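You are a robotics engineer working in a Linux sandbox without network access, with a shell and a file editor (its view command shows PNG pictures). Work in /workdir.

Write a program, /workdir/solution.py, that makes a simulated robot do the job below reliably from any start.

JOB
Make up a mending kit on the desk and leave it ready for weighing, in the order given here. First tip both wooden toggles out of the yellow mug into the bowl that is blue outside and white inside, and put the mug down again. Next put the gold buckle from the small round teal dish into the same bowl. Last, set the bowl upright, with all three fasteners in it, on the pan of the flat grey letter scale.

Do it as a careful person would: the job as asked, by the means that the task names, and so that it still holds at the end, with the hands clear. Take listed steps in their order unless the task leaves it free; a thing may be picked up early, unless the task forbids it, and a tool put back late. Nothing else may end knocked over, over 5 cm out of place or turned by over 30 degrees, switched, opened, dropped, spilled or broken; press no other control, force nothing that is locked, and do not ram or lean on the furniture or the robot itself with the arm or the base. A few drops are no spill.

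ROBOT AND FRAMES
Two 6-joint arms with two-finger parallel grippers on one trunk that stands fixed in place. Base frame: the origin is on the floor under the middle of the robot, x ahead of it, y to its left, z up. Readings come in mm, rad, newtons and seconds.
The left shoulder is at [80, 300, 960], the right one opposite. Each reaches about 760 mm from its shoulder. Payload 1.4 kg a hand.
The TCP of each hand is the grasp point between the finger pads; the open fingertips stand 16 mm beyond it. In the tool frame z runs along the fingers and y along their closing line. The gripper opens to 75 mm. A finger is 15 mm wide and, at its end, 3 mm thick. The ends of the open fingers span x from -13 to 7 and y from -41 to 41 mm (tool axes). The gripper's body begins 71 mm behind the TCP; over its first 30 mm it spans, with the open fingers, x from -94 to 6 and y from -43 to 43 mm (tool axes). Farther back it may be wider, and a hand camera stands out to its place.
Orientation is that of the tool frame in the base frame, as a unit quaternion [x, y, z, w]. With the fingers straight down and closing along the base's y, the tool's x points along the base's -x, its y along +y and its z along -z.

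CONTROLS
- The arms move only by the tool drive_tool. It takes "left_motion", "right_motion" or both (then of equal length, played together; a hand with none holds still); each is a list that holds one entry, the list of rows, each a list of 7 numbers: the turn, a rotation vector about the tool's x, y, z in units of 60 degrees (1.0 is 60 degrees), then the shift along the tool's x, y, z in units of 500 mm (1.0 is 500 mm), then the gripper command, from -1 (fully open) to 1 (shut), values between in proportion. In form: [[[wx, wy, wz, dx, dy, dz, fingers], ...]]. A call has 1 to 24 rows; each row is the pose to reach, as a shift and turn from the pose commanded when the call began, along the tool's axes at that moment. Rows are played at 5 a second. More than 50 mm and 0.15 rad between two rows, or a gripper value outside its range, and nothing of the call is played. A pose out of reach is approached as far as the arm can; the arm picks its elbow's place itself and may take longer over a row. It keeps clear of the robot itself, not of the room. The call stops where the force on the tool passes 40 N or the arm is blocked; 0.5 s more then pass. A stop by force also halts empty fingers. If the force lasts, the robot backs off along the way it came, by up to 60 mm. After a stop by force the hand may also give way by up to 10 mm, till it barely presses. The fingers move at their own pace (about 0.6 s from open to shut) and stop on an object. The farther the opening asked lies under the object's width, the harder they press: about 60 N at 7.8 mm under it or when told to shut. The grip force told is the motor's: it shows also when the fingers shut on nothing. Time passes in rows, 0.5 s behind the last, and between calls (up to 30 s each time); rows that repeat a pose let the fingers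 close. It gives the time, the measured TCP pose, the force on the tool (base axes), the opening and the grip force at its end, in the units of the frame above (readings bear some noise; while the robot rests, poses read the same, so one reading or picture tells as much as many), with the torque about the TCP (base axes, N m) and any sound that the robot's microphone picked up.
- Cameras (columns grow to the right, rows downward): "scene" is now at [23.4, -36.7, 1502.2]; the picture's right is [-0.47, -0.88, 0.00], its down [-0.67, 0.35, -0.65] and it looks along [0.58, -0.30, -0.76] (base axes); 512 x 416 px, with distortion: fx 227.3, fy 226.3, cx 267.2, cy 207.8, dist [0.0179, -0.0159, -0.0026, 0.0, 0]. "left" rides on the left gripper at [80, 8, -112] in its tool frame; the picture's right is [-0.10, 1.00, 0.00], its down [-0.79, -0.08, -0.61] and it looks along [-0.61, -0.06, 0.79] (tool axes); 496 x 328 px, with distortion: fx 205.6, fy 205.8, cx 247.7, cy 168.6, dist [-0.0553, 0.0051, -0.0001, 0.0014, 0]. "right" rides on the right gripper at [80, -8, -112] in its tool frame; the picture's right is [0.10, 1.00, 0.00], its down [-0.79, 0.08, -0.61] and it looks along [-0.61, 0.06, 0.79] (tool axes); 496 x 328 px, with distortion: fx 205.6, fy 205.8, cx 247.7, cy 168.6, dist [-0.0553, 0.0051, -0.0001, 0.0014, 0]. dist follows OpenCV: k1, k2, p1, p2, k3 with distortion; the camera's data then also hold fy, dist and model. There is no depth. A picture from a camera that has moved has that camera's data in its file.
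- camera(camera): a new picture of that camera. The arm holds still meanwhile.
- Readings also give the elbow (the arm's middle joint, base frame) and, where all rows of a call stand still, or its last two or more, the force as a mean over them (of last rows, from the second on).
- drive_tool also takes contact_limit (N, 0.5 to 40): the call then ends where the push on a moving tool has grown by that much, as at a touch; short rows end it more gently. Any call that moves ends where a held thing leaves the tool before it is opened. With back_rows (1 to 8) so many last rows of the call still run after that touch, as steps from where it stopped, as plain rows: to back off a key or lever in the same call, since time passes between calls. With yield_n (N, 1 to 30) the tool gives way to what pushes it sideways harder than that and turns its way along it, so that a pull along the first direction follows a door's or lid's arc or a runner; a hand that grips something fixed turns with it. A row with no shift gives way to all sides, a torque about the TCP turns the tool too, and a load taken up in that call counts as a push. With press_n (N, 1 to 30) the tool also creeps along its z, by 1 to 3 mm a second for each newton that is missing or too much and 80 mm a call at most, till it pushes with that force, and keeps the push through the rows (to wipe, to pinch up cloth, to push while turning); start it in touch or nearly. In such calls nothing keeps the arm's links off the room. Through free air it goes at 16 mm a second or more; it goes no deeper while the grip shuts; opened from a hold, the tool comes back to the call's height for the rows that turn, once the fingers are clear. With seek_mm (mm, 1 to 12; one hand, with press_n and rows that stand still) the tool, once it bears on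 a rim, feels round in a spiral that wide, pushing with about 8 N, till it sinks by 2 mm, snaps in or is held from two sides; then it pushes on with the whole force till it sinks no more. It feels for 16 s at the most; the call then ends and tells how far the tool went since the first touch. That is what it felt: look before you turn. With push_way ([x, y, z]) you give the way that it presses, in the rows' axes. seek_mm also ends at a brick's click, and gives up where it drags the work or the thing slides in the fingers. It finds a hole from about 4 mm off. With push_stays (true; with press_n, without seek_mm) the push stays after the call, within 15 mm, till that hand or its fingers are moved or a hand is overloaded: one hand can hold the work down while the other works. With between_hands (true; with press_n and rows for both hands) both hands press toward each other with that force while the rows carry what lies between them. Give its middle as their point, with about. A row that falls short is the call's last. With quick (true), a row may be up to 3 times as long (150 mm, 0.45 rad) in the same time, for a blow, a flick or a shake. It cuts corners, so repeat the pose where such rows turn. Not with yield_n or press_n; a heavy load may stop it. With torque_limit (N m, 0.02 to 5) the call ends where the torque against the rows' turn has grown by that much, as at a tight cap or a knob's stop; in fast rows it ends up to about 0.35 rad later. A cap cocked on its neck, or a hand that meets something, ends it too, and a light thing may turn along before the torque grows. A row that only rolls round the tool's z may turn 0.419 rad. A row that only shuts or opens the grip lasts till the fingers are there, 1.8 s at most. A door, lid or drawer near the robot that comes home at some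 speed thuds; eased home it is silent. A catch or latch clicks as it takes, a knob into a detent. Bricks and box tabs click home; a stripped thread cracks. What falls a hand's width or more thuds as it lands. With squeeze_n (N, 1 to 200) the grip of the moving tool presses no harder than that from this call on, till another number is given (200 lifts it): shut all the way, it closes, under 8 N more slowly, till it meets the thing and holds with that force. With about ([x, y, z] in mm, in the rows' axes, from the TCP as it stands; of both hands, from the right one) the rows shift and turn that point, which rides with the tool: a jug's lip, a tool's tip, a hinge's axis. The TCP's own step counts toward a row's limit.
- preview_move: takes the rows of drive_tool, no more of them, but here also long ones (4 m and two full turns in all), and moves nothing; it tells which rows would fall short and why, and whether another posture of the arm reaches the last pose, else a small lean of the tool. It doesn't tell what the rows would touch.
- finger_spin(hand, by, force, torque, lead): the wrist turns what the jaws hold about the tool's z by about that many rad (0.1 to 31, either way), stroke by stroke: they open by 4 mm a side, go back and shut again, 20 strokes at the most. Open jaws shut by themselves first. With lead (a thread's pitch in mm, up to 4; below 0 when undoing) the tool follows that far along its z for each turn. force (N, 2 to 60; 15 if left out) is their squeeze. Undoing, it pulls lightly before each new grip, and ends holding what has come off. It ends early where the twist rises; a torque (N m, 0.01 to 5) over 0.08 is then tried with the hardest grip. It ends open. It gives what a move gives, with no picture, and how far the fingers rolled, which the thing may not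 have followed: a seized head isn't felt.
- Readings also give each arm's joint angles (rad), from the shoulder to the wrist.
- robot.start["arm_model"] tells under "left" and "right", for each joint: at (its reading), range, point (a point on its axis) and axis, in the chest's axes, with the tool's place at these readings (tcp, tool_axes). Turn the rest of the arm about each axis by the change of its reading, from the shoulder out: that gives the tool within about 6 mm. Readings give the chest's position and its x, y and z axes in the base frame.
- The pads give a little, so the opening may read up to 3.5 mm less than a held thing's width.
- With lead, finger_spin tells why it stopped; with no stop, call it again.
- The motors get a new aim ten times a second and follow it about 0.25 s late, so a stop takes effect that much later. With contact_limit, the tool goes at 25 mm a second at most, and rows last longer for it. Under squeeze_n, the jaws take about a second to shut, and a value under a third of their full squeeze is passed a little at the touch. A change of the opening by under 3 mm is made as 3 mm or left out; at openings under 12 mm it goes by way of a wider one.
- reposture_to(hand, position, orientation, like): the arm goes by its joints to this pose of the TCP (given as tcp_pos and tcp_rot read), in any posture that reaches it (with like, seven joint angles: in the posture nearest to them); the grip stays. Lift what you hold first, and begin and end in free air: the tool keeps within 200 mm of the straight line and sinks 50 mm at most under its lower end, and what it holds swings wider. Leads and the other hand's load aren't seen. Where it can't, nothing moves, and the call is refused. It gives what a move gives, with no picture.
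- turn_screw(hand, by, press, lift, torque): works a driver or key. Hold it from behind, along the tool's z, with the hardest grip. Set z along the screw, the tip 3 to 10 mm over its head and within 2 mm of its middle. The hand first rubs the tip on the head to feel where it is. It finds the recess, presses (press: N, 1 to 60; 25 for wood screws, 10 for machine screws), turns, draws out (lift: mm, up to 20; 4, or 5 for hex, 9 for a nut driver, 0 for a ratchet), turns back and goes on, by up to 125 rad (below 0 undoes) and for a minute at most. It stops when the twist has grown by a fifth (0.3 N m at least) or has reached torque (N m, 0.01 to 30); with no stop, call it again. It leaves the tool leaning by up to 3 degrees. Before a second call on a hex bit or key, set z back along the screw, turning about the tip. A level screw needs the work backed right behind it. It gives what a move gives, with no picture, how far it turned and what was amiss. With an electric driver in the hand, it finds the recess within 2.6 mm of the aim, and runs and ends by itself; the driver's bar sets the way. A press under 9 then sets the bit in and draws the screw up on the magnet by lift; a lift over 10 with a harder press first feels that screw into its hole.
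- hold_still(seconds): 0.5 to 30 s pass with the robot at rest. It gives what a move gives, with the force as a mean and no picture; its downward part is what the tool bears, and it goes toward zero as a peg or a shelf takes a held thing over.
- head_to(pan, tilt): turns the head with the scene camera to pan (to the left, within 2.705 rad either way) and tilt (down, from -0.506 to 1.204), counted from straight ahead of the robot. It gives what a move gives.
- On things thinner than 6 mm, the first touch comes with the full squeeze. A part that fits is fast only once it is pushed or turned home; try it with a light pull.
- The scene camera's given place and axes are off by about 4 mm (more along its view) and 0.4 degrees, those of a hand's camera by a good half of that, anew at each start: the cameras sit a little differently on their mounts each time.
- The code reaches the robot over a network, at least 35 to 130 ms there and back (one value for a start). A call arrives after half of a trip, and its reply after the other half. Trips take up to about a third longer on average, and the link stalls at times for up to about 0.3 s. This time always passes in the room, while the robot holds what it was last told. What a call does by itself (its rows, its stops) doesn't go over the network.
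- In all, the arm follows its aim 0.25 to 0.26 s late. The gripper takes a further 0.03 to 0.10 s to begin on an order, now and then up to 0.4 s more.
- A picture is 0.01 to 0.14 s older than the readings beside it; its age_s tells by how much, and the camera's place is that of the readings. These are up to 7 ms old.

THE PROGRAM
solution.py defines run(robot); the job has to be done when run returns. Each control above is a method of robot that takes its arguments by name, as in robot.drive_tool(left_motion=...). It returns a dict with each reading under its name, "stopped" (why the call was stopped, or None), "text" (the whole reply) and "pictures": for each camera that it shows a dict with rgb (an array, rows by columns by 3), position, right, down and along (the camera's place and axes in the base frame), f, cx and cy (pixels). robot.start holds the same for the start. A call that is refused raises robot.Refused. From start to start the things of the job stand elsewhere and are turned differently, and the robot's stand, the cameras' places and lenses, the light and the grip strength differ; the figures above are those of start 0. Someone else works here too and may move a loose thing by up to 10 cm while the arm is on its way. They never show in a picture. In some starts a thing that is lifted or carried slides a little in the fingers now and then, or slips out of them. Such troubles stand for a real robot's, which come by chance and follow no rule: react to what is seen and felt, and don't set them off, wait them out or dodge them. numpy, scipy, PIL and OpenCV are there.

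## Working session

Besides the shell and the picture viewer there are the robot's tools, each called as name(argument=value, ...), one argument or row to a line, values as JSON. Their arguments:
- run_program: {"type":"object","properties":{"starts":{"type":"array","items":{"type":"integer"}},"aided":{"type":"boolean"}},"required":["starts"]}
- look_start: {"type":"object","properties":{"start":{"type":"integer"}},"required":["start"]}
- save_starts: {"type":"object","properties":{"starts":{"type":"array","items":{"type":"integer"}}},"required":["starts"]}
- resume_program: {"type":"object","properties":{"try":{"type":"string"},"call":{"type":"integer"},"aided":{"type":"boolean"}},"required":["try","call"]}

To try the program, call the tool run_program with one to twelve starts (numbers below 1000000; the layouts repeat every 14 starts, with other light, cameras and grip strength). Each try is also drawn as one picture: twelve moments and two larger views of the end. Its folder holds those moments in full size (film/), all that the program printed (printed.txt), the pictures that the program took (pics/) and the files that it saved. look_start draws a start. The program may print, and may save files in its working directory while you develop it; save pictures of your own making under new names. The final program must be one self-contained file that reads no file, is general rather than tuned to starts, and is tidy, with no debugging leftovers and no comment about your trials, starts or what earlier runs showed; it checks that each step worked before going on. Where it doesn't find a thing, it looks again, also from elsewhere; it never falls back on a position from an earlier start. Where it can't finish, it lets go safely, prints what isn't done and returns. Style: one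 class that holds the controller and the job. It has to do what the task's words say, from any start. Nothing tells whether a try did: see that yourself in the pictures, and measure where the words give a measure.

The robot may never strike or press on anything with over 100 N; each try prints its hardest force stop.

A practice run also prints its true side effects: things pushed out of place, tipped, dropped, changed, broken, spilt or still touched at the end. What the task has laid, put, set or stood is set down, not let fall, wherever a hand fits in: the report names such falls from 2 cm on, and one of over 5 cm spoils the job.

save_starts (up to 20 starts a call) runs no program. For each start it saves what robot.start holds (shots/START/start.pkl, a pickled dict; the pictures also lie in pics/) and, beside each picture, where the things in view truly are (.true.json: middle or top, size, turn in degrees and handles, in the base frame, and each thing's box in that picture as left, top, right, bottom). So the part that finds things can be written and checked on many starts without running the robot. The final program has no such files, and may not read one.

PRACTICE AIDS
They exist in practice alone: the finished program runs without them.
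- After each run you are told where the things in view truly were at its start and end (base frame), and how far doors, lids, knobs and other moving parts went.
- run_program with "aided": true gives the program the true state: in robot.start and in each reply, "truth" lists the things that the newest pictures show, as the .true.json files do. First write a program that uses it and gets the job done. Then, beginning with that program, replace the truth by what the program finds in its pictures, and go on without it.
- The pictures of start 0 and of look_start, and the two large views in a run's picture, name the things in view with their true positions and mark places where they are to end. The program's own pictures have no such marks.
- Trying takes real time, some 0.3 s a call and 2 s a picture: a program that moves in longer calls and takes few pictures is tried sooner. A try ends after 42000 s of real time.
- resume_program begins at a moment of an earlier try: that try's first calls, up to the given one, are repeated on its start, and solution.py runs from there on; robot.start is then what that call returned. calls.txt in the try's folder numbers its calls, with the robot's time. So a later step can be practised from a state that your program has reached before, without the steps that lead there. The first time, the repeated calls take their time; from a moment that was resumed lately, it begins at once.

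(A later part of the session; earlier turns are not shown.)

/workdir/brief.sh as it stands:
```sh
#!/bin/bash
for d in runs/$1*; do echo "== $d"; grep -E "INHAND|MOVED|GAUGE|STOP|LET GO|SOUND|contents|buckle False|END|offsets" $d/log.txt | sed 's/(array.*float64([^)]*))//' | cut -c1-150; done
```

run_program(
  starts=[128,133,140,141,144,150],
  aided=true,
)

```text
start 128: the program ran to its end; ended at 135 s after 88 calls; force stops 0; side effects: none; picture: runs/025_start128/film.png
truly, at the start (base frame, mm): mug middle [581.0, -204.0, 807.0], turned -140.0 degrees; cereal bowl middle [411.0, -40.0, 794.0], turned -62.0 degrees; belt buckle middle [338.0, 114.0, 766.0], turned -140.0 degrees; letter scale pan top [703.0, 5.0, 778.0], turned -140.0 degrees; thread spool middle [372.0, 338.0, 787.0], turned -97.0 degrees; sewing machine switch middle [406.0, 347.0, 795.0], turned to -0.0 degrees (shut 0.0, open 20.0); stitch selector middle [396.0, 380.0, 965.0], turned to 0.0 degrees (shut 0.0, open 70.0); empty bobbin middle [317.0, 396.0, 766.0], turned -140.0 degrees; trinket dish middle [338.0, 114.0, 771.0], turned -140.0 degrees; handwheel middle [498.0, 375.0, 975.0], turned to -0.0 degrees (shut 0.0, open 360.0); sewing machine middle [365.0, 534.0, 926.0], turned -50.0 degrees; letter scale tare button middle [595.0, 49.0, 779.0], slid to -0.0 (shut 0.0, open 2.0); stapler middle [743.0, 270.0, 776.0], turned -130.0 degrees; stapler arm middle [742.0, 268.0, 801.0], turned to -0.0 degrees (shut 0.0, open 9.0); letter scale middle [692.0, 18.0, 769.0], turned -140.0 degrees
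truly, at the end (base frame, mm): mug middle [580.0, -207.0, 807.0], turned -136.0 degrees; cereal bowl middle [698.0, 2.0, 812.0], turned -93.0 degrees; wooden toggle middle [704.0, 30.0, 797.0], turned -104.0 degrees; belt buckle middle [709.0, 0.0, 788.0], turned 166.0 degrees; letter scale pan top [703.0, 5.0, 778.0], turned -140.0 degrees; thread spool middle [372.0, 338.0, 787.0], turned -97.0 degrees; sewing machine switch middle [406.0, 347.0, 795.0], turned to -0.0 degrees (shut 0.0, open 20.0); stitch selector middle [396.0, 380.0, 965.0], turned to 0.0 degrees (shut 0.0, open 70.0); empty bobbin middle [317.0, 396.0, 766.0], turned -140.0 degrees; letter scale tare button middle [595.0, 49.0, 779.0], slid to -0.0 (shut 0.0, open 2.0); letter scale middle [692.0, 18.0, 769.0], turned -140.0 degrees; trinket dish middle [340.0, 113.0, 771.0], turned -140.0 degrees; handwheel middle [498.0, 375.0, 975.0], turned to -0.0 degrees (shut 0.0, open 360.0); sewing machine middle [365.0, 534.0, 926.0], turned -50.0 degrees; charger contact 1 middle [864.0, -134.0, 790.0], slid to -0.0 (shut 0.0, open 4.0); charger contact 2 middle [878.0, -150.0, 790.0], slid to -0.0 (shut 0.0, open 4.0)
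truly, parts that move: sewing machine switch turns from 0 (shut) to 20 (open) degrees: -0 at the start, -0 to -0 on the way, -0 at the end; stitch selector turns from 0 (shut) to 70 (open) degrees: 0 at the start, 0 to 0 on the way, 0 at the end; handwheel turns from 0 (shut) to 360 (open) degrees: -0 at the start, -0 to -0 on the way, -0 at the end; letter scale tare button slides from 0 (shut) to 2 (open) mm: -0 at the start, -0 to -0 on the way, -0 at the end; stapler arm turns from 0 (shut) to 9 (open) degrees: -0 at the start, -0 to -0 on the way, -0 at the end; charger contact 1 slides from 0 (shut) to 4 (open) mm: -0 at the start, -0 to -0 on the way, -0 at the end; charger contact 2 slides from 0 (shut) to 4 (open) mm: -0 at the start, -0 to -0 on the way, -0 at the end; sewing speed dial turns from 0 (shut) to 70 (open) degrees: 0 at the start, 0 to 0 on the way, 0 at the end
The mending kit stands on the scale.

start 133: the program ran to its end; ended at 143 s after 96 calls; force stops 0; side effects: none; picture: runs/025_start133/film.png
truly, at the start (base frame, mm): mug middle [656.0, -133.0, 807.0], turned -129.0 degrees; cereal bowl middle [461.0, 7.0, 794.0], turned -136.0 degrees; belt buckle middle [355.0, 131.0, 766.0], turned -129.0 degrees; letter scale pan top [735.0, 96.0, 778.0], turned -129.0 degrees; sewing speed dial middle [360.0, 403.0, 875.0], turned to 0.0 degrees (shut 0.0, open 70.0); sewing machine switch middle [376.0, 372.0, 795.0], turned to -0.0 degrees (shut 0.0, open 20.0); thread spool middle [345.0, 357.0, 787.0], turned -86.0 degrees; stitch selector middle [360.0, 403.0, 965.0], turned to 0.0 degrees (shut 0.0, open 70.0); handwheel middle [460.0, 418.0, 975.0], turned to -0.0 degrees (shut 0.0, open 360.0);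 empty bobbin middle [279.0, 403.0, 766.0], turned -129.0 degrees; trinket dish middle [355.0, 131.0, 771.0], turned -129.0 degrees; sewing machine middle [299.0, 548.0, 926.0], turned -39.0 degrees; letter scale tare button middle [619.0, 118.0, 779.0], slid to -0.0 (shut 0.0, open 2.0); stapler middle [721.0, 363.0, 776.0], turned -119.0 degrees; stapler arm middle [720.0, 362.0, 801.0], turned to -0.0 degrees (shut 0.0, open 9.0); bobbin cover middle [149.0, 576.0, 830.0], slid to 0.0 (shut 0.0, open 28.0)
truly, at the end (base frame, mm): mug middle [663.0, -130.0, 807.0], turned -124.0 degrees; cereal bowl middle [732.0, 89.0, 812.0], turned -96.0 degrees; wooden toggle middle [750.0, 77.0, 791.0], turned -120.0 degrees; letter scale pan top [735.0, 96.0, 778.0], turned -129.0 degrees; letter scale tare button middle [619.0, 118.0, 779.0], slid to -0.0 (shut 0.0, open 2.0); letter scale middle [721.0, 107.0, 769.0], turned -129.0 degrees; stapler arm middle [720.0, 362.0, 801.0], turned to -0.0 degrees (shut 0.0, open 9.0); stapler middle [721.0, 363.0, 776.0], turned -119.0 degrees; trinket dish middle [356.0, 131.0, 771.0], turned -129.0 degrees; handwheel middle [460.0, 418.0, 975.0], turned to -0.0 degrees (shut 0.0, open 360.0); battery charger middle [927.0, -52.0, 776.0], turned -39.0 degrees; thread spool middle [345.0, 357.0, 787.0], turned -86.0 degrees; stitch selector middle [360.0, 403.0, 965.0], turned to 0.0 degrees (shut 0.0, open 70.0); thread spool middle [774.0, 382.0, 1227.0], turned -49.0 degrees; winder spindle middle [404.0, 463.0, 1033.0], turned to 0.0 degrees (shut 0.0, open 360.0); battery charger cord middle [1058.0, 149.0, 772.0]
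truly, parts that move: sewing speed dial turns from 0 (shut) to 70 (open) degrees: 0 at the start, 0 to 0 on the way, 0 at the end; sewing machine switch turns from 0 (shut) to 20 (open) degrees: -0 at the start, -0 to -0 on the way, -0 at the end; stitch selector turns from 0 (shut) to 70 (open) degrees: 0 at the start, 0 to 0 on the way, 0 at the end; handwheel turns from 0 (shut) to 360 (open) degrees: -0 at the start, -0 to -0 on the way, -0 at the end; letter scale tare button slides from 0 (shut) to 2 (open) mm: -0 at the start, -0 to -0 on the way, -0 at the end; stapler arm turns from 0 (shut) to 9 (open) degrees: -0 at the start, -0 to -0 on the way, -0 at the end; bobbin cover slides from 0 (shut) to 28 (open) mm: 0 at the start, 0 to 0 on the way, 0 at the end; charger contact 1 slides from 0 (shut) to 4 (open) mm: -0 at the start, -0 to -0 on the way, -0 at the end
The mending kit stands on the scale.

start 140: the program ran to its end; ended at 134 s after 82 calls; force stops 0; side effects: none; picture: runs/025_start140/film.png
truly, at the start (base frame, mm): mug middle [564.0, -308.0, 807.0], turned -142.0 degrees; cereal bowl middle [438.0, -146.0, 794.0], turned -140.0 degrees; belt buckle middle [329.0, 16.0, 766.0], turned -142.0 degrees; letter scale pan top [691.0, -102.0, 778.0], turned -142.0 degrees; stitch selector middle [394.0, 281.0, 965.0], turned to 0.0 degrees (shut 0.0, open 70.0); winder spindle middle [450.0, 330.0, 1033.0], turned to 0.0 degrees (shut 0.0, open 360.0); sewing speed dial middle [394.0, 281.0, 875.0], turned to 0.0 degrees (shut 0.0, open 70.0); handwheel middle [495.0, 273.0, 975.0], turned to -0.0 degrees (shut 0.0, open 360.0); sewing machine middle [366.0, 436.0, 926.0], turned -52.0 degrees; thread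 spool middle [369.0, 240.0, 787.0], turned -99.0 degrees; sewing machine switch middle [403.0, 248.0, 795.0], turned to -0.0 degrees (shut 0.0, open 20.0); empty bobbin middle [315.0, 299.0, 766.0], turned -142.0 degrees; bobbin cover middle [226.0, 497.0, 830.0], slid to 0.0 (shut 0.0, open 28.0); wound bobbin middle [235.0, 503.0, 822.0], turned -142.0 degrees; trinket dish middle [329.0, 16.0, 771.0], turned -142.0 degrees; spares drawer middle [521.0, 584.0, 1225.0], slid to 0.0 (shut 0.0, open 126.0)
truly, at the end (base frame, mm): mug middle [568.0, -308.0, 807.0], turned -138.0 degrees; cereal bowl middle [701.0, -102.0, 812.0], turned -156.0 degrees; wooden toggle middle [716.0, -94.0, 791.0], turned 161.0 degrees; wooden toggle middle [684.0, -85.0, 803.0], turned 4.0 degrees; belt buckle middle [706.0, -108.0, 793.0], turned 161.0 degrees; letter scale pan top [691.0, -102.0, 778.0], turned -142.0 degrees; stitch selector middle [394.0, 281.0, 965.0], turned to 0.0 degrees (shut 0.0, open 70.0); winder spindle middle [450.0, 330.0, 1033.0], turned to 0.0 degrees (shut 0.0, open 360.0); letter scale middle [680.0, -88.0, 769.0], turned -142.0 degrees; letter scale tare button middle [583.0, -55.0, 779.0], slid to -0.0 (shut 0.0, open 2.0); sewing speed dial middle [394.0, 281.0, 875.0], turned to 0.0 degrees (shut 0.0, open 70.0); handwheel middle [495.0, 273.0, 975.0], turned to -0.0 degrees (shut 0.0, open 360.0); sewing machine middle [366.0, 436.0, 926.0], turned -52.0 degrees; thread spool middle [369.0, 240.0, 787.0], turned -99.0 degrees; sewing machine switch middle [403.0, 248.0, 795.0], turned to -0.0 degrees (shut 0.0, open 20.0); empty bobbin middle [315.0, 299.0, 766.0], turned -142.0 degrees
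truly, parts that move: stitch selector turns from 0 (shut) to 70 (open) degrees: 0 at the start, 0 to 0 on the way, 0 at the end; winder spindle turns from 0 (shut) to 360 (open) degrees: 0 at the start, 0 to 0 on the way, 0 at the end; sewing speed dial turns from 0 (shut) to 70 (open) degrees: 0 at the start, 0 to 0 on the way, 0 at the end; handwheel turns from 0 (shut) to 360 (open) degrees: -0 at the start, -0 to -0 on the way, -0 at the end; sewing machine switch turns from 0 (shut) to 20 (open) degrees: -0 at the start, -0 to -0 on the way, -0 at the end; bobbin cover slides from 0 (shut) to 28 (open) mm: 0 at the start, 0 to 0 on the way, 0 at the end; spares drawer slides from 0 (shut) to 126 (open) mm: 0 at the start, 0 to 0 on the way, 0 at the end; letter scale tare button slides from 0 (shut) to 2 (open) mm: -0 at the start, -0 to -0 on the way, -0 at the end
The mending kit stands on the scale.

start 141: the program ran to its end; ended at 133 s after 88 calls; force stops 0; side effects: none; picture: runs/025_start141/film.png
truly, at the start (base frame, mm): mug middle [600.0, -203.0, 807.0], turned -138.0 degrees; cereal bowl middle [460.0, -95.0, 794.0], turned 116.0 degrees; belt buckle middle [345.0, 105.0, 766.0], turned -138.0 degrees; letter scale pan top [714.0, 11.0, 778.0], turned -138.0 degrees; thread spool middle [369.0, 330.0, 787.0], turned -95.0 degrees; sewing machine switch middle [403.0, 340.0, 795.0], turned to -0.0 degrees (shut 0.0, open 20.0); sewing speed dial middle [391.0, 373.0, 875.0], turned to 0.0 degrees (shut 0.0, open 70.0); stitch selector middle [391.0, 373.0, 965.0], turned to 0.0 degrees (shut 0.0, open 70.0); trinket dish middle [345.0, 105.0, 771.0], turned -138.0 degrees; handwheel middle [493.0, 372.0,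 975.0], turned to -0.0 degrees (shut 0.0, open 360.0); empty bobbin middle [312.0, 386.0, 766.0], turned -138.0 degrees; sewing machine middle [354.0, 525.0, 926.0], turned -48.0 degrees; letter scale tare button middle [603.0, 51.0, 779.0], slid to -0.0 (shut 0.0, open 2.0); stapler middle [742.0, 277.0, 776.0], turned -128.0 degrees; stapler arm middle [741.0, 276.0, 801.0], turned to -0.0 degrees (shut 0.0, open 9.0); letter scale middle [702.0, 24.0, 769.0], turned -138.0 degrees
truly, at the end (base frame, mm): mug middle [604.0, -200.0, 807.0], turned -133.0 degrees; cereal bowl middle [714.0, 3.0, 812.0], turned 167.0 degrees; wooden toggle middle [731.0, 6.0, 791.0], turned 153.0 degrees; belt buckle middle [729.0, -15.0, 794.0], turned -160.0 degrees; letter scale pan top [714.0, 11.0, 778.0], turned -138.0 degrees; letter scale tare button middle [603.0, 51.0, 779.0], slid to -0.0 (shut 0.0, open 2.0); letter scale middle [702.0, 24.0, 769.0], turned -138.0 degrees; stapler arm middle [741.0, 276.0, 801.0], turned to -0.0 degrees (shut 0.0, open 9.0); stapler middle [742.0, 277.0, 776.0], turned -128.0 degrees; trinket dish middle [345.0, 99.0, 771.0], turned -138.0 degrees; battery charger middle [880.0, -165.0, 776.0], turned -48.0 degrees; thread spool middle [369.0, 330.0, 787.0], turned -95.0 degrees; winder spindle middle [445.0, 426.0, 1033.0], turned to 0.0 degrees (shut 0.0, open 360.0); battery charger cord middle [1042.0, 13.0, 772.0]; flat battery middle [918.0, -259.0, 766.0], turned -134.0 degrees
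truly, parts that move: sewing machine switch turns from 0 (shut) to 20 (open) degrees: -0 at the start, -0 to -0 on the way, -0 at the end; sewing speed dial turns from 0 (shut) to 70 (open) degrees: 0 at the start, 0 to 0 on the way, 0 at the end; stitch selector turns from 0 (shut) to 70 (open) degrees: 0 at the start, 0 to 0 on the way, 0 at the end; handwheel turns from 0 (shut) to 360 (open) degrees: -0 at the start, -0 to -0 on the way, -0 at the end; letter scale tare button slides from 0 (shut) to 2 (open) mm: -0 at the start, -0 to -0 on the way, -0 at the end; stapler arm turns from 0 (shut) to 9 (open) degrees: -0 at the start, -0 to -0 on the way, -0 at the end; charger contact 1 slides from 0 (shut) to 4 (open) mm: -0 at the start, -0 to -0 on the way, -0 at the end; charger contact 2 slides from 0 (shut) to 4 (open) mm: -0 at the start, -0 to -0 on the way, -0 at the end
The mending kit stands on the scale.

start 144: the program ran to its end; ended at 143 s after 90 calls; force stops 0; side effects: none; picture: runs/025_start144/film.png
truly, at the start (base frame, mm): mug middle [669.0, 262.0, 807.0], turned -89.0 degrees; cereal bowl middle [490.0, 250.0, 794.0], turned 135.0 degrees; belt buckle middle [268.0, 271.0, 766.0], turned -89.0 degrees; letter scale pan top [581.0, 488.0, 778.0], turned -89.0 degrees; trinket dish middle [268.0, 271.0, 771.0], turned -89.0 degrees; stitch selector middle [97.0, 483.0, 965.0], turned to 0.0 degrees (shut 0.0, open 70.0); handwheel middle [164.0, 559.0, 975.0], turned to -0.0 degrees (shut 0.0, open 360.0); letter scale tare button middle [479.0, 431.0, 779.0], slid to -0.0 (shut 0.0, open 2.0); winder spindle middle [92.0, 557.0, 1033.0], turned to 0.0 degrees (shut 0.0, open 360.0); sewing machine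 middle [-43.0, 554.0, 926.0], turned 1.0 degrees; letter scale middle [564.0, 488.0, 769.0], turned -89.0 degrees; stapler middle [399.0, 684.0, 776.0], turned -79.0 degrees; stapler arm middle [399.0, 683.0, 801.0], turned to -0.0 degrees (shut 0.0, open 9.0)
truly, at the end (base frame, mm): mug middle [670.0, 260.0, 807.0], turned -80.0 degrees; cereal bowl middle [592.0, 486.0, 812.0], turned -162.0 degrees; wooden toggle middle [583.0, 498.0, 791.0], turned 74.0 degrees; wooden toggle middle [594.0, 462.0, 791.0], turned -176.0 degrees; belt buckle middle [608.0, 492.0, 788.0], turned 16.0 degrees; letter scale pan top [581.0, 488.0, 778.0], turned -89.0 degrees; letter scale middle [564.0, 488.0, 769.0], turned -89.0 degrees; letter scale tare button middle [479.0, 431.0, 779.0], slid to -0.0 (shut 0.0, open 2.0); stapler arm middle [399.0, 683.0, 801.0], turned to -0.0 degrees (shut 0.0, open 9.0); stapler middle [399.0, 684.0, 776.0], turned -79.0 degrees; battery charger middle [823.0, 499.0, 776.0], turned 1.0 degrees; trinket dish middle [269.0, 275.0, 771.0], turned -89.0 degrees; handwheel middle [164.0, 559.0, 975.0], turned to -0.0 degrees (shut 0.0, open 360.0); battery charger cord middle [795.0, 737.0, 772.0]; flat battery middle [919.0, 466.0, 766.0], turned -85.0 degrees; thread spool middle [427.0, 732.0, 1227.0], turned -9.0 degrees
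truly, parts that move: stitch selector turns from 0 (shut) to 70 (open) degrees: 0 at the start, 0 to 0 on the way, 0 at the end; handwheel turns from 0 (shut) to 360 (open) degrees: -0 at the start, -0 to -0 on the way, -0 at the end; letter scale tare button slides from 0 (shut) to 2 (open) mm: -0 at the start, -0 to -0 on the way, -0 at the end; winder spindle turns from 0 (shut) to 360 (open) degrees: 0 at the start, 0 to 0 on the way, 0 at the end; stapler arm turns from 0 (shut) to 9 (open) degrees: -0 at the start, -0 to -0 on the way, -0 at the end; charger contact 1 slides from 0 (shut) to 4 (open) mm: -0 at the start, -0 to -0 on the way, -0 at the end; charger contact 2 slides from 0 (shut) to 4 (open) mm: -0 at the start, -0 to -0 on the way, -0 at the end; charger contact 3 slides from 0 (shut) to 4 (open) mm: -0 at the start, -0 to -0 on the way, -0 at the end
The mending kit stands on the scale.

start 150: the program ran to its end; ended at 154 s after 97 calls; force stops 0; side effects: none; picture: runs/025_start150/film.png
truly, at the start (base frame, mm): mug middle [437.0, -206.0, 807.0], turned -175.0 degrees; cereal bowl middle [433.0, -18.0, 794.0], turned -139.0 degrees; belt buckle middle [417.0, 194.0, 766.0], turned -175.0 degrees; letter scale pan top [656.0, -103.0, 778.0], turned -175.0 degrees; trinket dish middle [417.0, 194.0, 771.0], turned -175.0 degrees; thread spool middle [571.0, 359.0, 787.0], turned -132.0 degrees; sewing machine switch middle [604.0, 347.0, 795.0], turned to -0.0 degrees (shut 0.0, open 20.0); sewing speed dial middle [615.0, 380.0, 875.0], turned to 0.0 degrees (shut 0.0, open 70.0); stitch selector middle [615.0, 380.0, 965.0], turned to 0.0 degrees (shut 0.0, open 70.0); empty bobbin middle [559.0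, 438.0, 766.0], turned -175.0 degrees; battery charger middle [684.0, -343.0, 776.0], turned -85.0 degrees; handwheel middle [696.0, 319.0, 975.0], turned to -0.0 degrees (shut 0.0, open 360.0); ink pad middle [491.0, -583.0, 766.0], turned -85.0 degrees; charger contact 1 middle [710.0, -308.0, 790.0], slid to -0.0 (shut 0.0, open 4.0); charger contact 2 middle [712.0, -329.0, 790.0], slid to -0.0 (shut 0.0, open 4.0); charger contact 3 middle [714.0, -351.0, 790.0], slid to -0.0 (shut 0.0, open 4.0)
truly, at the end (base frame, mm): mug middle [436.0, -210.0, 807.0], turned -171.0 degrees; cereal bowl middle [662.0, -107.0, 812.0], turned 118.0 degrees; wooden toggle middle [651.0, -108.0, 791.0], turned 94.0 degrees; wooden toggle middle [673.0, -117.0, 791.0], turned 134.0 degrees; belt buckle middle [650.0, -104.0, 799.0], turned 48.0 degrees; letter scale pan top [656.0, -103.0, 778.0], turned -175.0 degrees; trinket dish middle [416.0, 193.0, 771.0], turned -175.0 degrees; letter scale middle [654.0, -85.0, 769.0], turned -175.0 degrees; letter scale tare button middle [591.0, -5.0, 779.0], slid to -0.0 (shut 0.0, open 2.0); thread spool middle [571.0, 359.0, 787.0], turned -132.0 degrees; charger contact 1 middle [710.0, -308.0, 790.0], slid to -0.0 (shut 0.0, open 4.0); sewing machine switch middle [604.0, 347.0, 795.0], turned to -0.0 degrees (shut 0.0, open 20.0); sewing speed dial middle [615.0, 380.0, 875.0], turned to 0.0 degrees (shut 0.0, open 70.0); charger contact 2 middle [712.0, -329.0, 790.0], slid to -0.0 (shut 0.0, open 4.0); stitch selector middle [615.0, 380.0, 965.0], turned to 0.0 degrees (shut 0.0, open 70.0); battery charger middle [684.0, -343.0, 776.0], turned -85.0 degrees
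truly, parts that move: sewing machine switch turns from 0 (shut) to 20 (open) degrees: -0 at the start, -0 to -0 on the way, -0 at the end; sewing speed dial turns from 0 (shut) to 70 (open) degrees: 0 at the start, 0 to 0 on the way, 0 at the end; stitch selector turns from 0 (shut) to 70 (open) degrees: 0 at the start, 0 to 0 on the way, 0 at the end; handwheel turns from 0 (shut) to 360 (open) degrees: -0 at the start, -0 to -0 on the way, -0 at the end; charger contact 1 slides from 0 (shut) to 4 (open) mm: -0 at the start, -0 to -0 on the way, -0 at the end; charger contact 2 slides from 0 (shut) to 4 (open) mm: -0 at the start, -0 to -0 on the way, -0 at the end; charger contact 3 slides from 0 (shut) to 4 (open) mm: -0 at the start, -0 to -0 on the way, -0 at the end; letter scale tare button slides from 0 (shut) to 2 (open) mm: -0 at the start, -0 to -0 on the way, -0 at the end
The mending kit stands on the scale.
```

```bash
cd /workdir && cp -r src src_ctx7a && ./brief.sh 025
```

```text
== runs/025_start128
  INHAND #15 mug tilt-off -1 loc [-27.  -8.  56.] w 13.8
#16 GAUGE [2. 0. 2.] [-1.  1. -1.] tcp at [66. -0. 58.] [1.0] tilt 0 true 0
  offsets right [ 0.2  1.5 -0.3  2.   0.1  1. ] lean 51 w 13.8
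#21 GAUGE [-2.  0. -1.] [ 0. -3. -1.] tcp at [66. -1. 60.] [0.98] tilt 63 true 64
#28 GAUGE [ 2. -0. -2.] [-0. -2.  1.] tcp at [68. -0. 60.] [0.93] tilt 6 true 7
  MOVED #32 mug [-3. -3. -5.] tcp-to-it 63
  contents (502, 0) (2, np.False_)
  INHAND #50 buckle tilt-off 1 loc [-15.  -5.  12.] w 23.1
  offsets right [-0.7  1.6 -0.4  4.   0.3 -1.4] lean 5 w 23.1
  contents (505, 80) (2, np.True_)
  INHAND #73 bowl tilt-off 1 loc [15. 62. 34.] w 9.9
#74 GAUGE [-6.  3.  3.] [ 2. -0.  6.] tcp at [ 25. -62.  54.] [0.71] tilt 2 true 2
  offsets right [-0.9  1.9 -0.4  3.  -0.2 -0.9] lean 45 w 9.9
#79 GAUGE [-1.  0.  0.] [-1.  0. -1.] tcp at [ 26. -62.  55.] [0.9] tilt 0 true 0
END t 134.4 calls 88
== runs/025_start133
  INHAND #19 mug tilt-off 1 loc [-20.  -9.  53.] w 13.6
#20 GAUGE [ 1. -0.  0.] [ 1. -0.  0.] tcp at [67.  0. 60.] [0.95] tilt 1 true 1
  offsets right [ 0.8  1.6 -0.8  2.8  2.5 -0.8] lean 52 w 13.6
#25 GAUGE [-2. -0.  0.] [ 0.  1. -1.] tcp at [65.  0. 61.] [0.95] tilt 59 true 58
#32 GAUGE [2. 0. 0.] [-0. -1.  0.] tcp at [66.  0. 59.] [1.0] tilt 1 true 1
  contents (500, 0) (2, np.False_)
  INHAND #54 buckle tilt-off 1 loc [-6. -5. 15.] w 23.0
  offsets right [-0.1  2.7 -2.5  5.9  1.8 -3.2] lean 9 w 23.0
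  contents (515, 256) (2, np.True_)
  INHAND #82 bowl tilt-off -0 loc [ 11. -57.  31.] w 11.0
#83 GAUGE [ 0.  0. -0.] [ 0. -0. -0.] tcp at [20. 67. 52.] [0.0] tilt 1 true 1
  offsets left [ 0.3  0.2  0.8  2.   0.8 -2.1] lean 46 w 11.0
#87 GAUGE [-3. -2.  4.] [1. 0. 3.] tcp at [24. 63. 51.] [0.9] tilt 1 true 1
END t 142.8 calls 96
== runs/025_start140
  INHAND #15 mug tilt-off -0 loc [-13.   3.  44.] w 13.5
#16 GAUGE [-2. -0. -0.] [-0. -2. -0.] tcp at [65.  0. 62.] [1.0] tilt 1 true 0
  offsets right [-0.8 -0.2  0.7 -1.4 -1.5 -0.1] lean 52 w 13.5
#20 GAUGE [-2.  0.  1.] [-0.  1. -0.] tcp at [63. -0. 63.] [1.04] tilt 59 true 60
#26 GAUGE [ 1.  0. -1.] [ 0. -1. -0.] tcp at [65. -0. 63.] [0.91] tilt 1 true 1
  contents (375, 0) (1, np.False_)
  contents (421, 0) (2, np.False_)
  INHAND #48 buckle tilt-off 0 loc [-0. -0. 18.] w 23.0
  offsets right [ 0.1 -0.5  1.  -1.6  0.  -0. ] lean 6 w 23.0
  contents (285, 527) (1, np.True_)
  INHAND #68 bowl tilt-off 1 loc [21. 63. 23.] w 11.0
#69 GAUGE [ 2.  2. -1.] [ 3. -1.  2.] tcp at [  0. -68.  52.] [0.8] tilt 2 true 2
  offsets right [-0.1 -0.9  1.2 -1.8 -0.8 -0.4] lean 45 w 11.0
#73 GAUGE [ 0. -1. -0.] [ 1. -0.  1.] tcp at [ -0. -69.  52.] [0.86] tilt 0 true 0
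END t 133.3 calls 82
== runs/025_start141
  INHAND #16 mug tilt-off 1 loc [-18.   2.  45.] w 12.9
#17 GAUGE [ 2. -0. -0.] [-0.  0.  1.] tcp at [67.  0. 60.] [1.0] tilt 1 true 1
  offsets right [-0.1  0.2  0.1 -0.2  1.1  0.8] lean 52 w 12.9
#21 GAUGE [-1.  0.  1.] [ 0.  1. -1.] tcp at [66.  0. 60.] [1.0] tilt 59 true 59
#27 GAUGE [ 2.  0. -1.] [-0. -1.  1.] tcp at [68.  0. 59.] [1.0] tilt 2 true 1
  contents (528, 0) (2, np.False_)
  INHAND #50 buckle tilt-off 0 loc [-2. -0. 18.] w 23.0
  offsets left [-0.1  0.1 -0.2 -0.4 -0.7 -0.1] lean 21 w 23.0
  contents (336, 851) (1, np.True_)
  INHAND #71 bowl tilt-off -0 loc [ 32. -65.  22.] w 9.4
#72 GAUGE [ 0. -0. -0.] [0. 0. 0.] tcp at [37. 59. 52.] [0.0] tilt 1 true 1
  offsets left [-0.7  0.   0.7 -2.2 -1.9 -0.9] lean 53 w 9.4
  INHAND #74 bowl tilt-off 8 loc [ 43. -56.  24.] w 5.1
#76 GAUGE [-9. -1. -3.] [ 4.  0. -8.] tcp at [40. 59. 61.] [0.68] tilt 8 true 8
  INHAND #77 bowl tilt-off -1 loc [ 40. -54.  25.] w 5.1
#79 GAUGE [-2.  1.  1.] [1. 0. 1.] tcp at [42. 58. 62.] [0.93] tilt 1 true 1
END t 132.4 calls 88
== runs/025_start144
  INHAND #16 mug tilt-off 3 loc [ 32. -57.  21.] w 7.9
#17 GAUGE [-1. -4. -6.] [ 1.  3. -1.] tcp at [-31.  13.  84.] [0.88] tilt 2 true 4
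  offsets left [ 1.3  0.4  0.  -3.8  2.2 -2.5] lean 55 w 7.9
  INHAND #21 mug tilt-off -3 loc [ 25. -30.  26.] w 7.9
#24 GAUGE [-0.  0.  2.] [-1.  2. -2.] tcp at [-30.  14.  83.] [0.9] tilt 58 true 57
  SOUND 27 heard: thud, thud
  MOVED #27 bowl [ 16. -17.  13.] tcp-to-it 80
  MOVED #28 bowl [  9. -19. -13.] tcp-to-it 112
#33 GAUGE [ 1. -1. -3.] [-0. -1.  0.] tcp at [-31.  12.  84.] [0.88] tilt 1 true 0
  contents (543, 0) (2, np.False_)
  INHAND #54 buckle tilt-off 1 loc [ -5. -12.  19.] w 23.1
  offsets left [ 1.4 -0.  -1.5 -0.6  1.9 -1.9] lean 21 w 23.1
  contents (562, 411) (2, np.True_)
  INHAND #76 bowl tilt-off 5 loc [  4. -52.  40.] w 12.3
#77 GAUGE [ 4.  0. -2.] [ 4. -3.  3.] tcp at [-20.  68.  54.] [1.02] tilt 5 true 6
  offsets left [ 0.8 -0.2 -0.9 -2.2  2.6 -1.9] lean 16 w 12.3
#81 GAUGE [-0. -0.  1.] [ 1.  1. -0.] tcp at [-20.  68.  53.] [0.87] tilt 1 true 2
END t 142.6 calls 90
== runs/025_start150
  INHAND #14 mug tilt-off 1 loc [-19.  -1.  46.] w 13.1
#15 GAUGE [1. 0. 2.] [ 0. -1. -1.] tcp at [65. -0. 59.] [0.98] tilt 1 true 1
  offsets right [ 0.2  0.3  0.6 -0.6 -0.5 -2.6] lean 52 w 13.1
#24 GAUGE [-1.  0.  1.] [ 0.  0. -0.] tcp at [64. -0. 59.] [1.02] tilt 60 true 57
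#31 GAUGE [ 0.  0. -1.] [ 0. -0. -0.] tcp at [65. -0. 59.] [1.02] tilt 6 true 5
  contents (510, 0) (2, np.False_)
  INHAND #57 buckle tilt-off 0 loc [1. 1. 9.] w 23.1
  offsets left [-0.4  0.4  1.  -4.1  0.3  4.5] lean 11 w 23.1
  contents (368, 621) (1, np.True_)
  INHAND #82 bowl tilt-off 0 loc [-11.  64.  36.] w 11.6
#83 GAUGE [ 1. -1. -2.] [ 2.  1. -0.] tcp at [ 20. -68.  54.] [1.02] tilt 2 true 1
  offsets right [-0.9 -0.4  0.7 -0.2 -0.7 -3.4] lean 15 w 11.6
#87 GAUGE [-1.  2.  2.] [ 0. -0. -0.] tcp at [ 20. -66.  52.] [1.0] tilt 0 true 1
END t 153.9 calls 97
```

View /workdir/runs/025_start133/film.png

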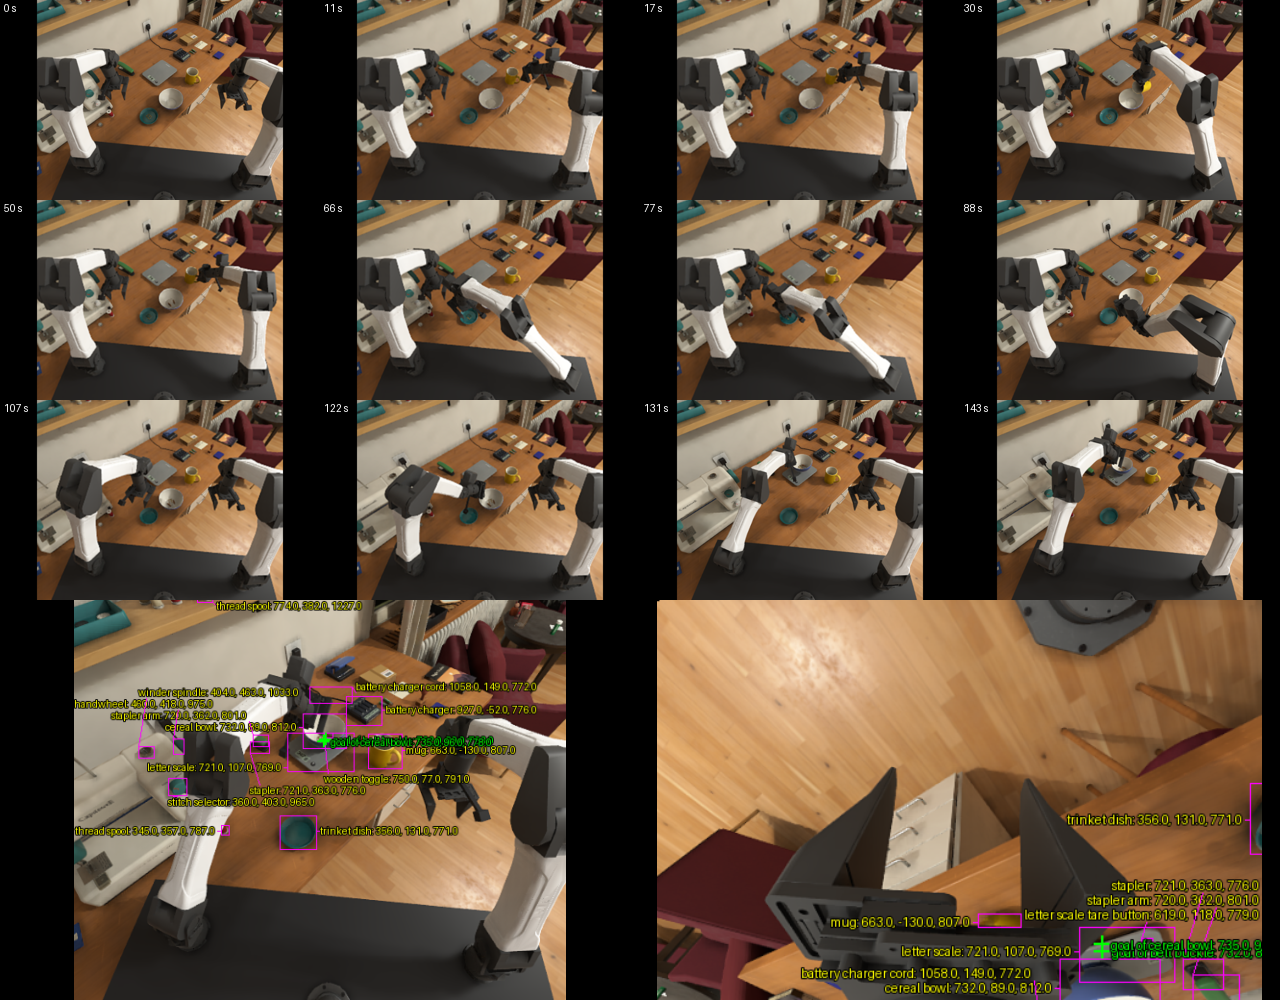

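```bash
cd /workdir && sed -n 1,45p runs/025_start144/log.txt | cut -c1-200; sed -n 20,36p runs/025_start144/calls.txt | cut -c1-200; ls runs/025_start144/film runs/025_start144/pics; cat t_hand.py
```

```text
#1 look scene: bowl[ 1. -1.] dish[-1. -0.] mug[-1.  1.]+7deg scale[2. 1.] (scale 0.87) (mugness 0.81)
PICK mug t 0.0
#6 look left: mug[21. -0.]+1deg (mugness 0.91)
#7 settle left [-0.6  0.3 -1.8] -> [-0.6  0.3 -1.8] in 0 tcp [671. 333. 883.]
#8 look scene: bowl[18. -3.] dish[13. -2.] scale[23.  3.] (scale 0.76)
#9 look left: mug[20. -1.]+1deg (mugness 0.97)
#11 fingers left 46 -> 46.0 err [-0.8  1.6 -4.8] -> [-0.9  1.5 -3.9] F [6.4, 0.2, 0.1]
#12 settle left [-0.8 -0.1  1.3] -> [-0.8 -0.1  1.3] in 0 tcp [706. 313. 841.]
#13 look left: mug[19. -2.]+1deg (mugness 0.95)
#14 settle left [0.8 0.7 1.6] -> [0.8 0.7 1.6] in 0 tcp [706. 313. 842.]
#15 fingers left 0 -> 9.9 err [0.8 0.7 1.6] -> [ 0.5 -1.9  2.2] F [-3.7, -0.4, 2.9]
  INHAND #16 mug tilt-off 3 loc [ 32. -57.  21.] w 7.9
#17 GAUGE [-1. -4. -6.] [ 1.  3. -1.] tcp at [-31.  13.  84.] [0.88] tilt 2 true 4
#17 settle left [-0.7 -1.7 -6.8] -> [2.4 0.6 4.9] in 1 tcp [707. 313. 870.]
  offsets left [ 1.3  0.4  0.  -3.8  2.2 -2.5] lean 55 w 7.9
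  INHAND #21 mug tilt-off -3 loc [ 25. -30.  26.] w 7.9
#21 settle left [0.3 2.2 1.3] -> [-0.9  0.4 -1.1] in 1 tcp [473. 195. 897.]
#23 look scene: bowl[17. -3.] dish[13. -2.] (scale 0.59)
#24 GAUGE [-0.  0.  2.] [-1.  2. -2.] tcp at [-30.  14.  83.] [0.9] tilt 58 true 57
  SOUND 27 heard: thud, thud
  MOVED #27 bowl [ 16. -17.  13.] tcp-to-it 80
  MOVED #28 bowl [  9. -19. -13.] tcp-to-it 112
#30 settle left [2.6 2.9 3.9] -> [ 0.6 -0.6 -0.1] in 2 tcp [701. 310. 868.]
#33 GAUGE [ 1. -1. -3.] [-0. -1.  0.] tcp at [-31.  12.  84.] [0.88] tilt 1 true 0
#37 fingers left 18 -> 18.0 err [-1.8  0.5 -3.5] -> [-1.8  0.2 -3.8] F [-0.5, -0.1, 0.1]
#38 fingers left 46 -> 46.0 err [-1.8  0.2 -3.8] -> [-1.8  0.1 -3.8] F [0.1, -0.6, -0.2]
#41 look left: bowl[19. -1.]
  contents (543, 0) (2, np.False_)
PICK buckle t 62.7
#43 look left:
  buckle True 0.78 [288. 268. 760.]
#45 settle left [-0.4 -0.  -0.5] -> [-0.4 -0.  -0.5] in 0 tcp [289. 249. 839.]
#46 look scene: bowl[20. -1.] dish[13. -2.] mug[20. -1.]+4deg scale[18.  3.] (scale 0.68) (mugness 0.77)
#47 look left: dish[13. -1.]
  buckle True 0.82 [281. 270. 764.]
#49 fingers left 46 -> 46.0 err [ 0.9  0.5 -0.8] -> [ 0.8  0.4 -0.3] F [1.6, -2.1, -1.2]
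#50 settle left [-0.7  1.1 -1.8] -> [-0.7  1.1 -1.8] in 0 tcp [280. 268. 787.]
#53 fingers left 0 -> 23.1 err [-0.1  1.1 10.6] -> [ 1.8  4.6 10.1] F [-1.5, -2.7, 8.5]
  INHAND #54 buckle tilt-off 1 loc [ -5. -12.  19.] w 23.1
#54 settle left [0.4 2.2 0.2] -> [0.4 2.2 0.2] in 0 tcp [282. 270. 810.]
  offsets left [ 1.4 -0.  -1.5 -0.6  1.9 -1.9] lean 21 w 23.1
#56 settle left [-1.9 -0.3 -2.2] -> [-1.7 -1.3 -0.4] in 1 tcp [420. 245. 869.]
#58 look scene: bowl[18. -4.] dish[13. -2.] mug[19. -1.]+4deg scale[18. -1.] (scale 0.82) (mugness 0.76)
#61 fingers left 33 -> 33.0 err [0.9 0.  0.5] -> [0.3 0.3 0.6] F [-4.3, 0.1, 1.0]
#62 fingers left 37 -> 37.2 err [0.3 0.3 0.6] -> [0.9 0.8 1. ] F [-2.0, 0.6, 0.6]
20 27.1 s drive_tool
21 30.3 s drive_tool
22 31.3 s drive_tool
23 31.4 s camera
24 31.6 s camera
25 32.8 s drive_tool
26 35.8 s drive_tool
27 38.7 s drive_tool
28 42.1 s drive_tool
29 45.3 s drive_tool
30 48.5 s drive_tool
31 49.5 s drive_tool
32 50.4 s drive_tool
33 50.5 s camera
34 51.5 s drive_tool
35 53.5 s drive_tool
36 54.5 s drive_tool
runs/025_start144/film:
00_0s.png
01_12s.png
02_18s.png
03_31s.png
04_50s.png
05_68s.png
06_75s.png
07_94s.png
08_109s.png
09_124s.png
10_131s.png
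11_143s.png

runs/025_start144/pics:
000_left.json
000_left.png
000_right.json
000_right.png
000_scene.json
000_scene.png
001_scene.json
001_scene.png
007_left.json
007_left.png
010_scene.json
010_scene.png
011_left.json
011_left.png
015_left.json
015_left.png
020_left.json
020_left.png
028_scene.json
028_scene.png
029_left.json
029_left.png
041_left.json
041_left.png
051_left.json
051_left.png
053_left.json
053_left.png
058_scene.json
058_scene.png
059_left.json
059_left.png
073_scene.json
073_scene.png
082_left.json
082_left.png
084_left.json
084_left.png
088_scene.json
088_scene.png
089_left.json
089_left.png
096_left.json
096_left.png
100_scene.json
100_scene.png
101_left.json
101_left.png
110_left.json
110_left.png
111_scene.json
111_scene.png
from replay import *
N = {'mug': 'mug', 'bowl': 'cereal bowl', 'buckle': 'belt buckle'}
run,name,a,b=sys.argv[1],sys.argv[2],int(sys.argv[3]),int(sys.argv[4])
L=pickle.load(open(glob.glob(f'/workdir/runs/{run}*/log.pkl')[0],'rb'))
for i,(n,kw,r) in enumerate(L,1):
    if a<=i<=b and n=='drive_tool':
        h='left' if 'left_motion' in kw else 'right'
        t={x['name']:x for x in r.get('truth') or []}.get(N[name])
        T=pose_from(Rotation.from_quat(r[h+'_tcp_rot']),r[h+'_tcp_pos'])
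        print(i,len(kw[h+'_motion'][0]),'t',r['clock'],'tcp',T[:3,3].round(),'w',r[h+'_gripper_width'],'g',r[h+'_grasp_force'],'loc',np.linalg.solve(T,np.r_[t['centre'],1])[:3] if t else None,'z',t and t['centre'][2],'tilt',t and t['tilt'],(r['stopped'] or '')[:17])
```

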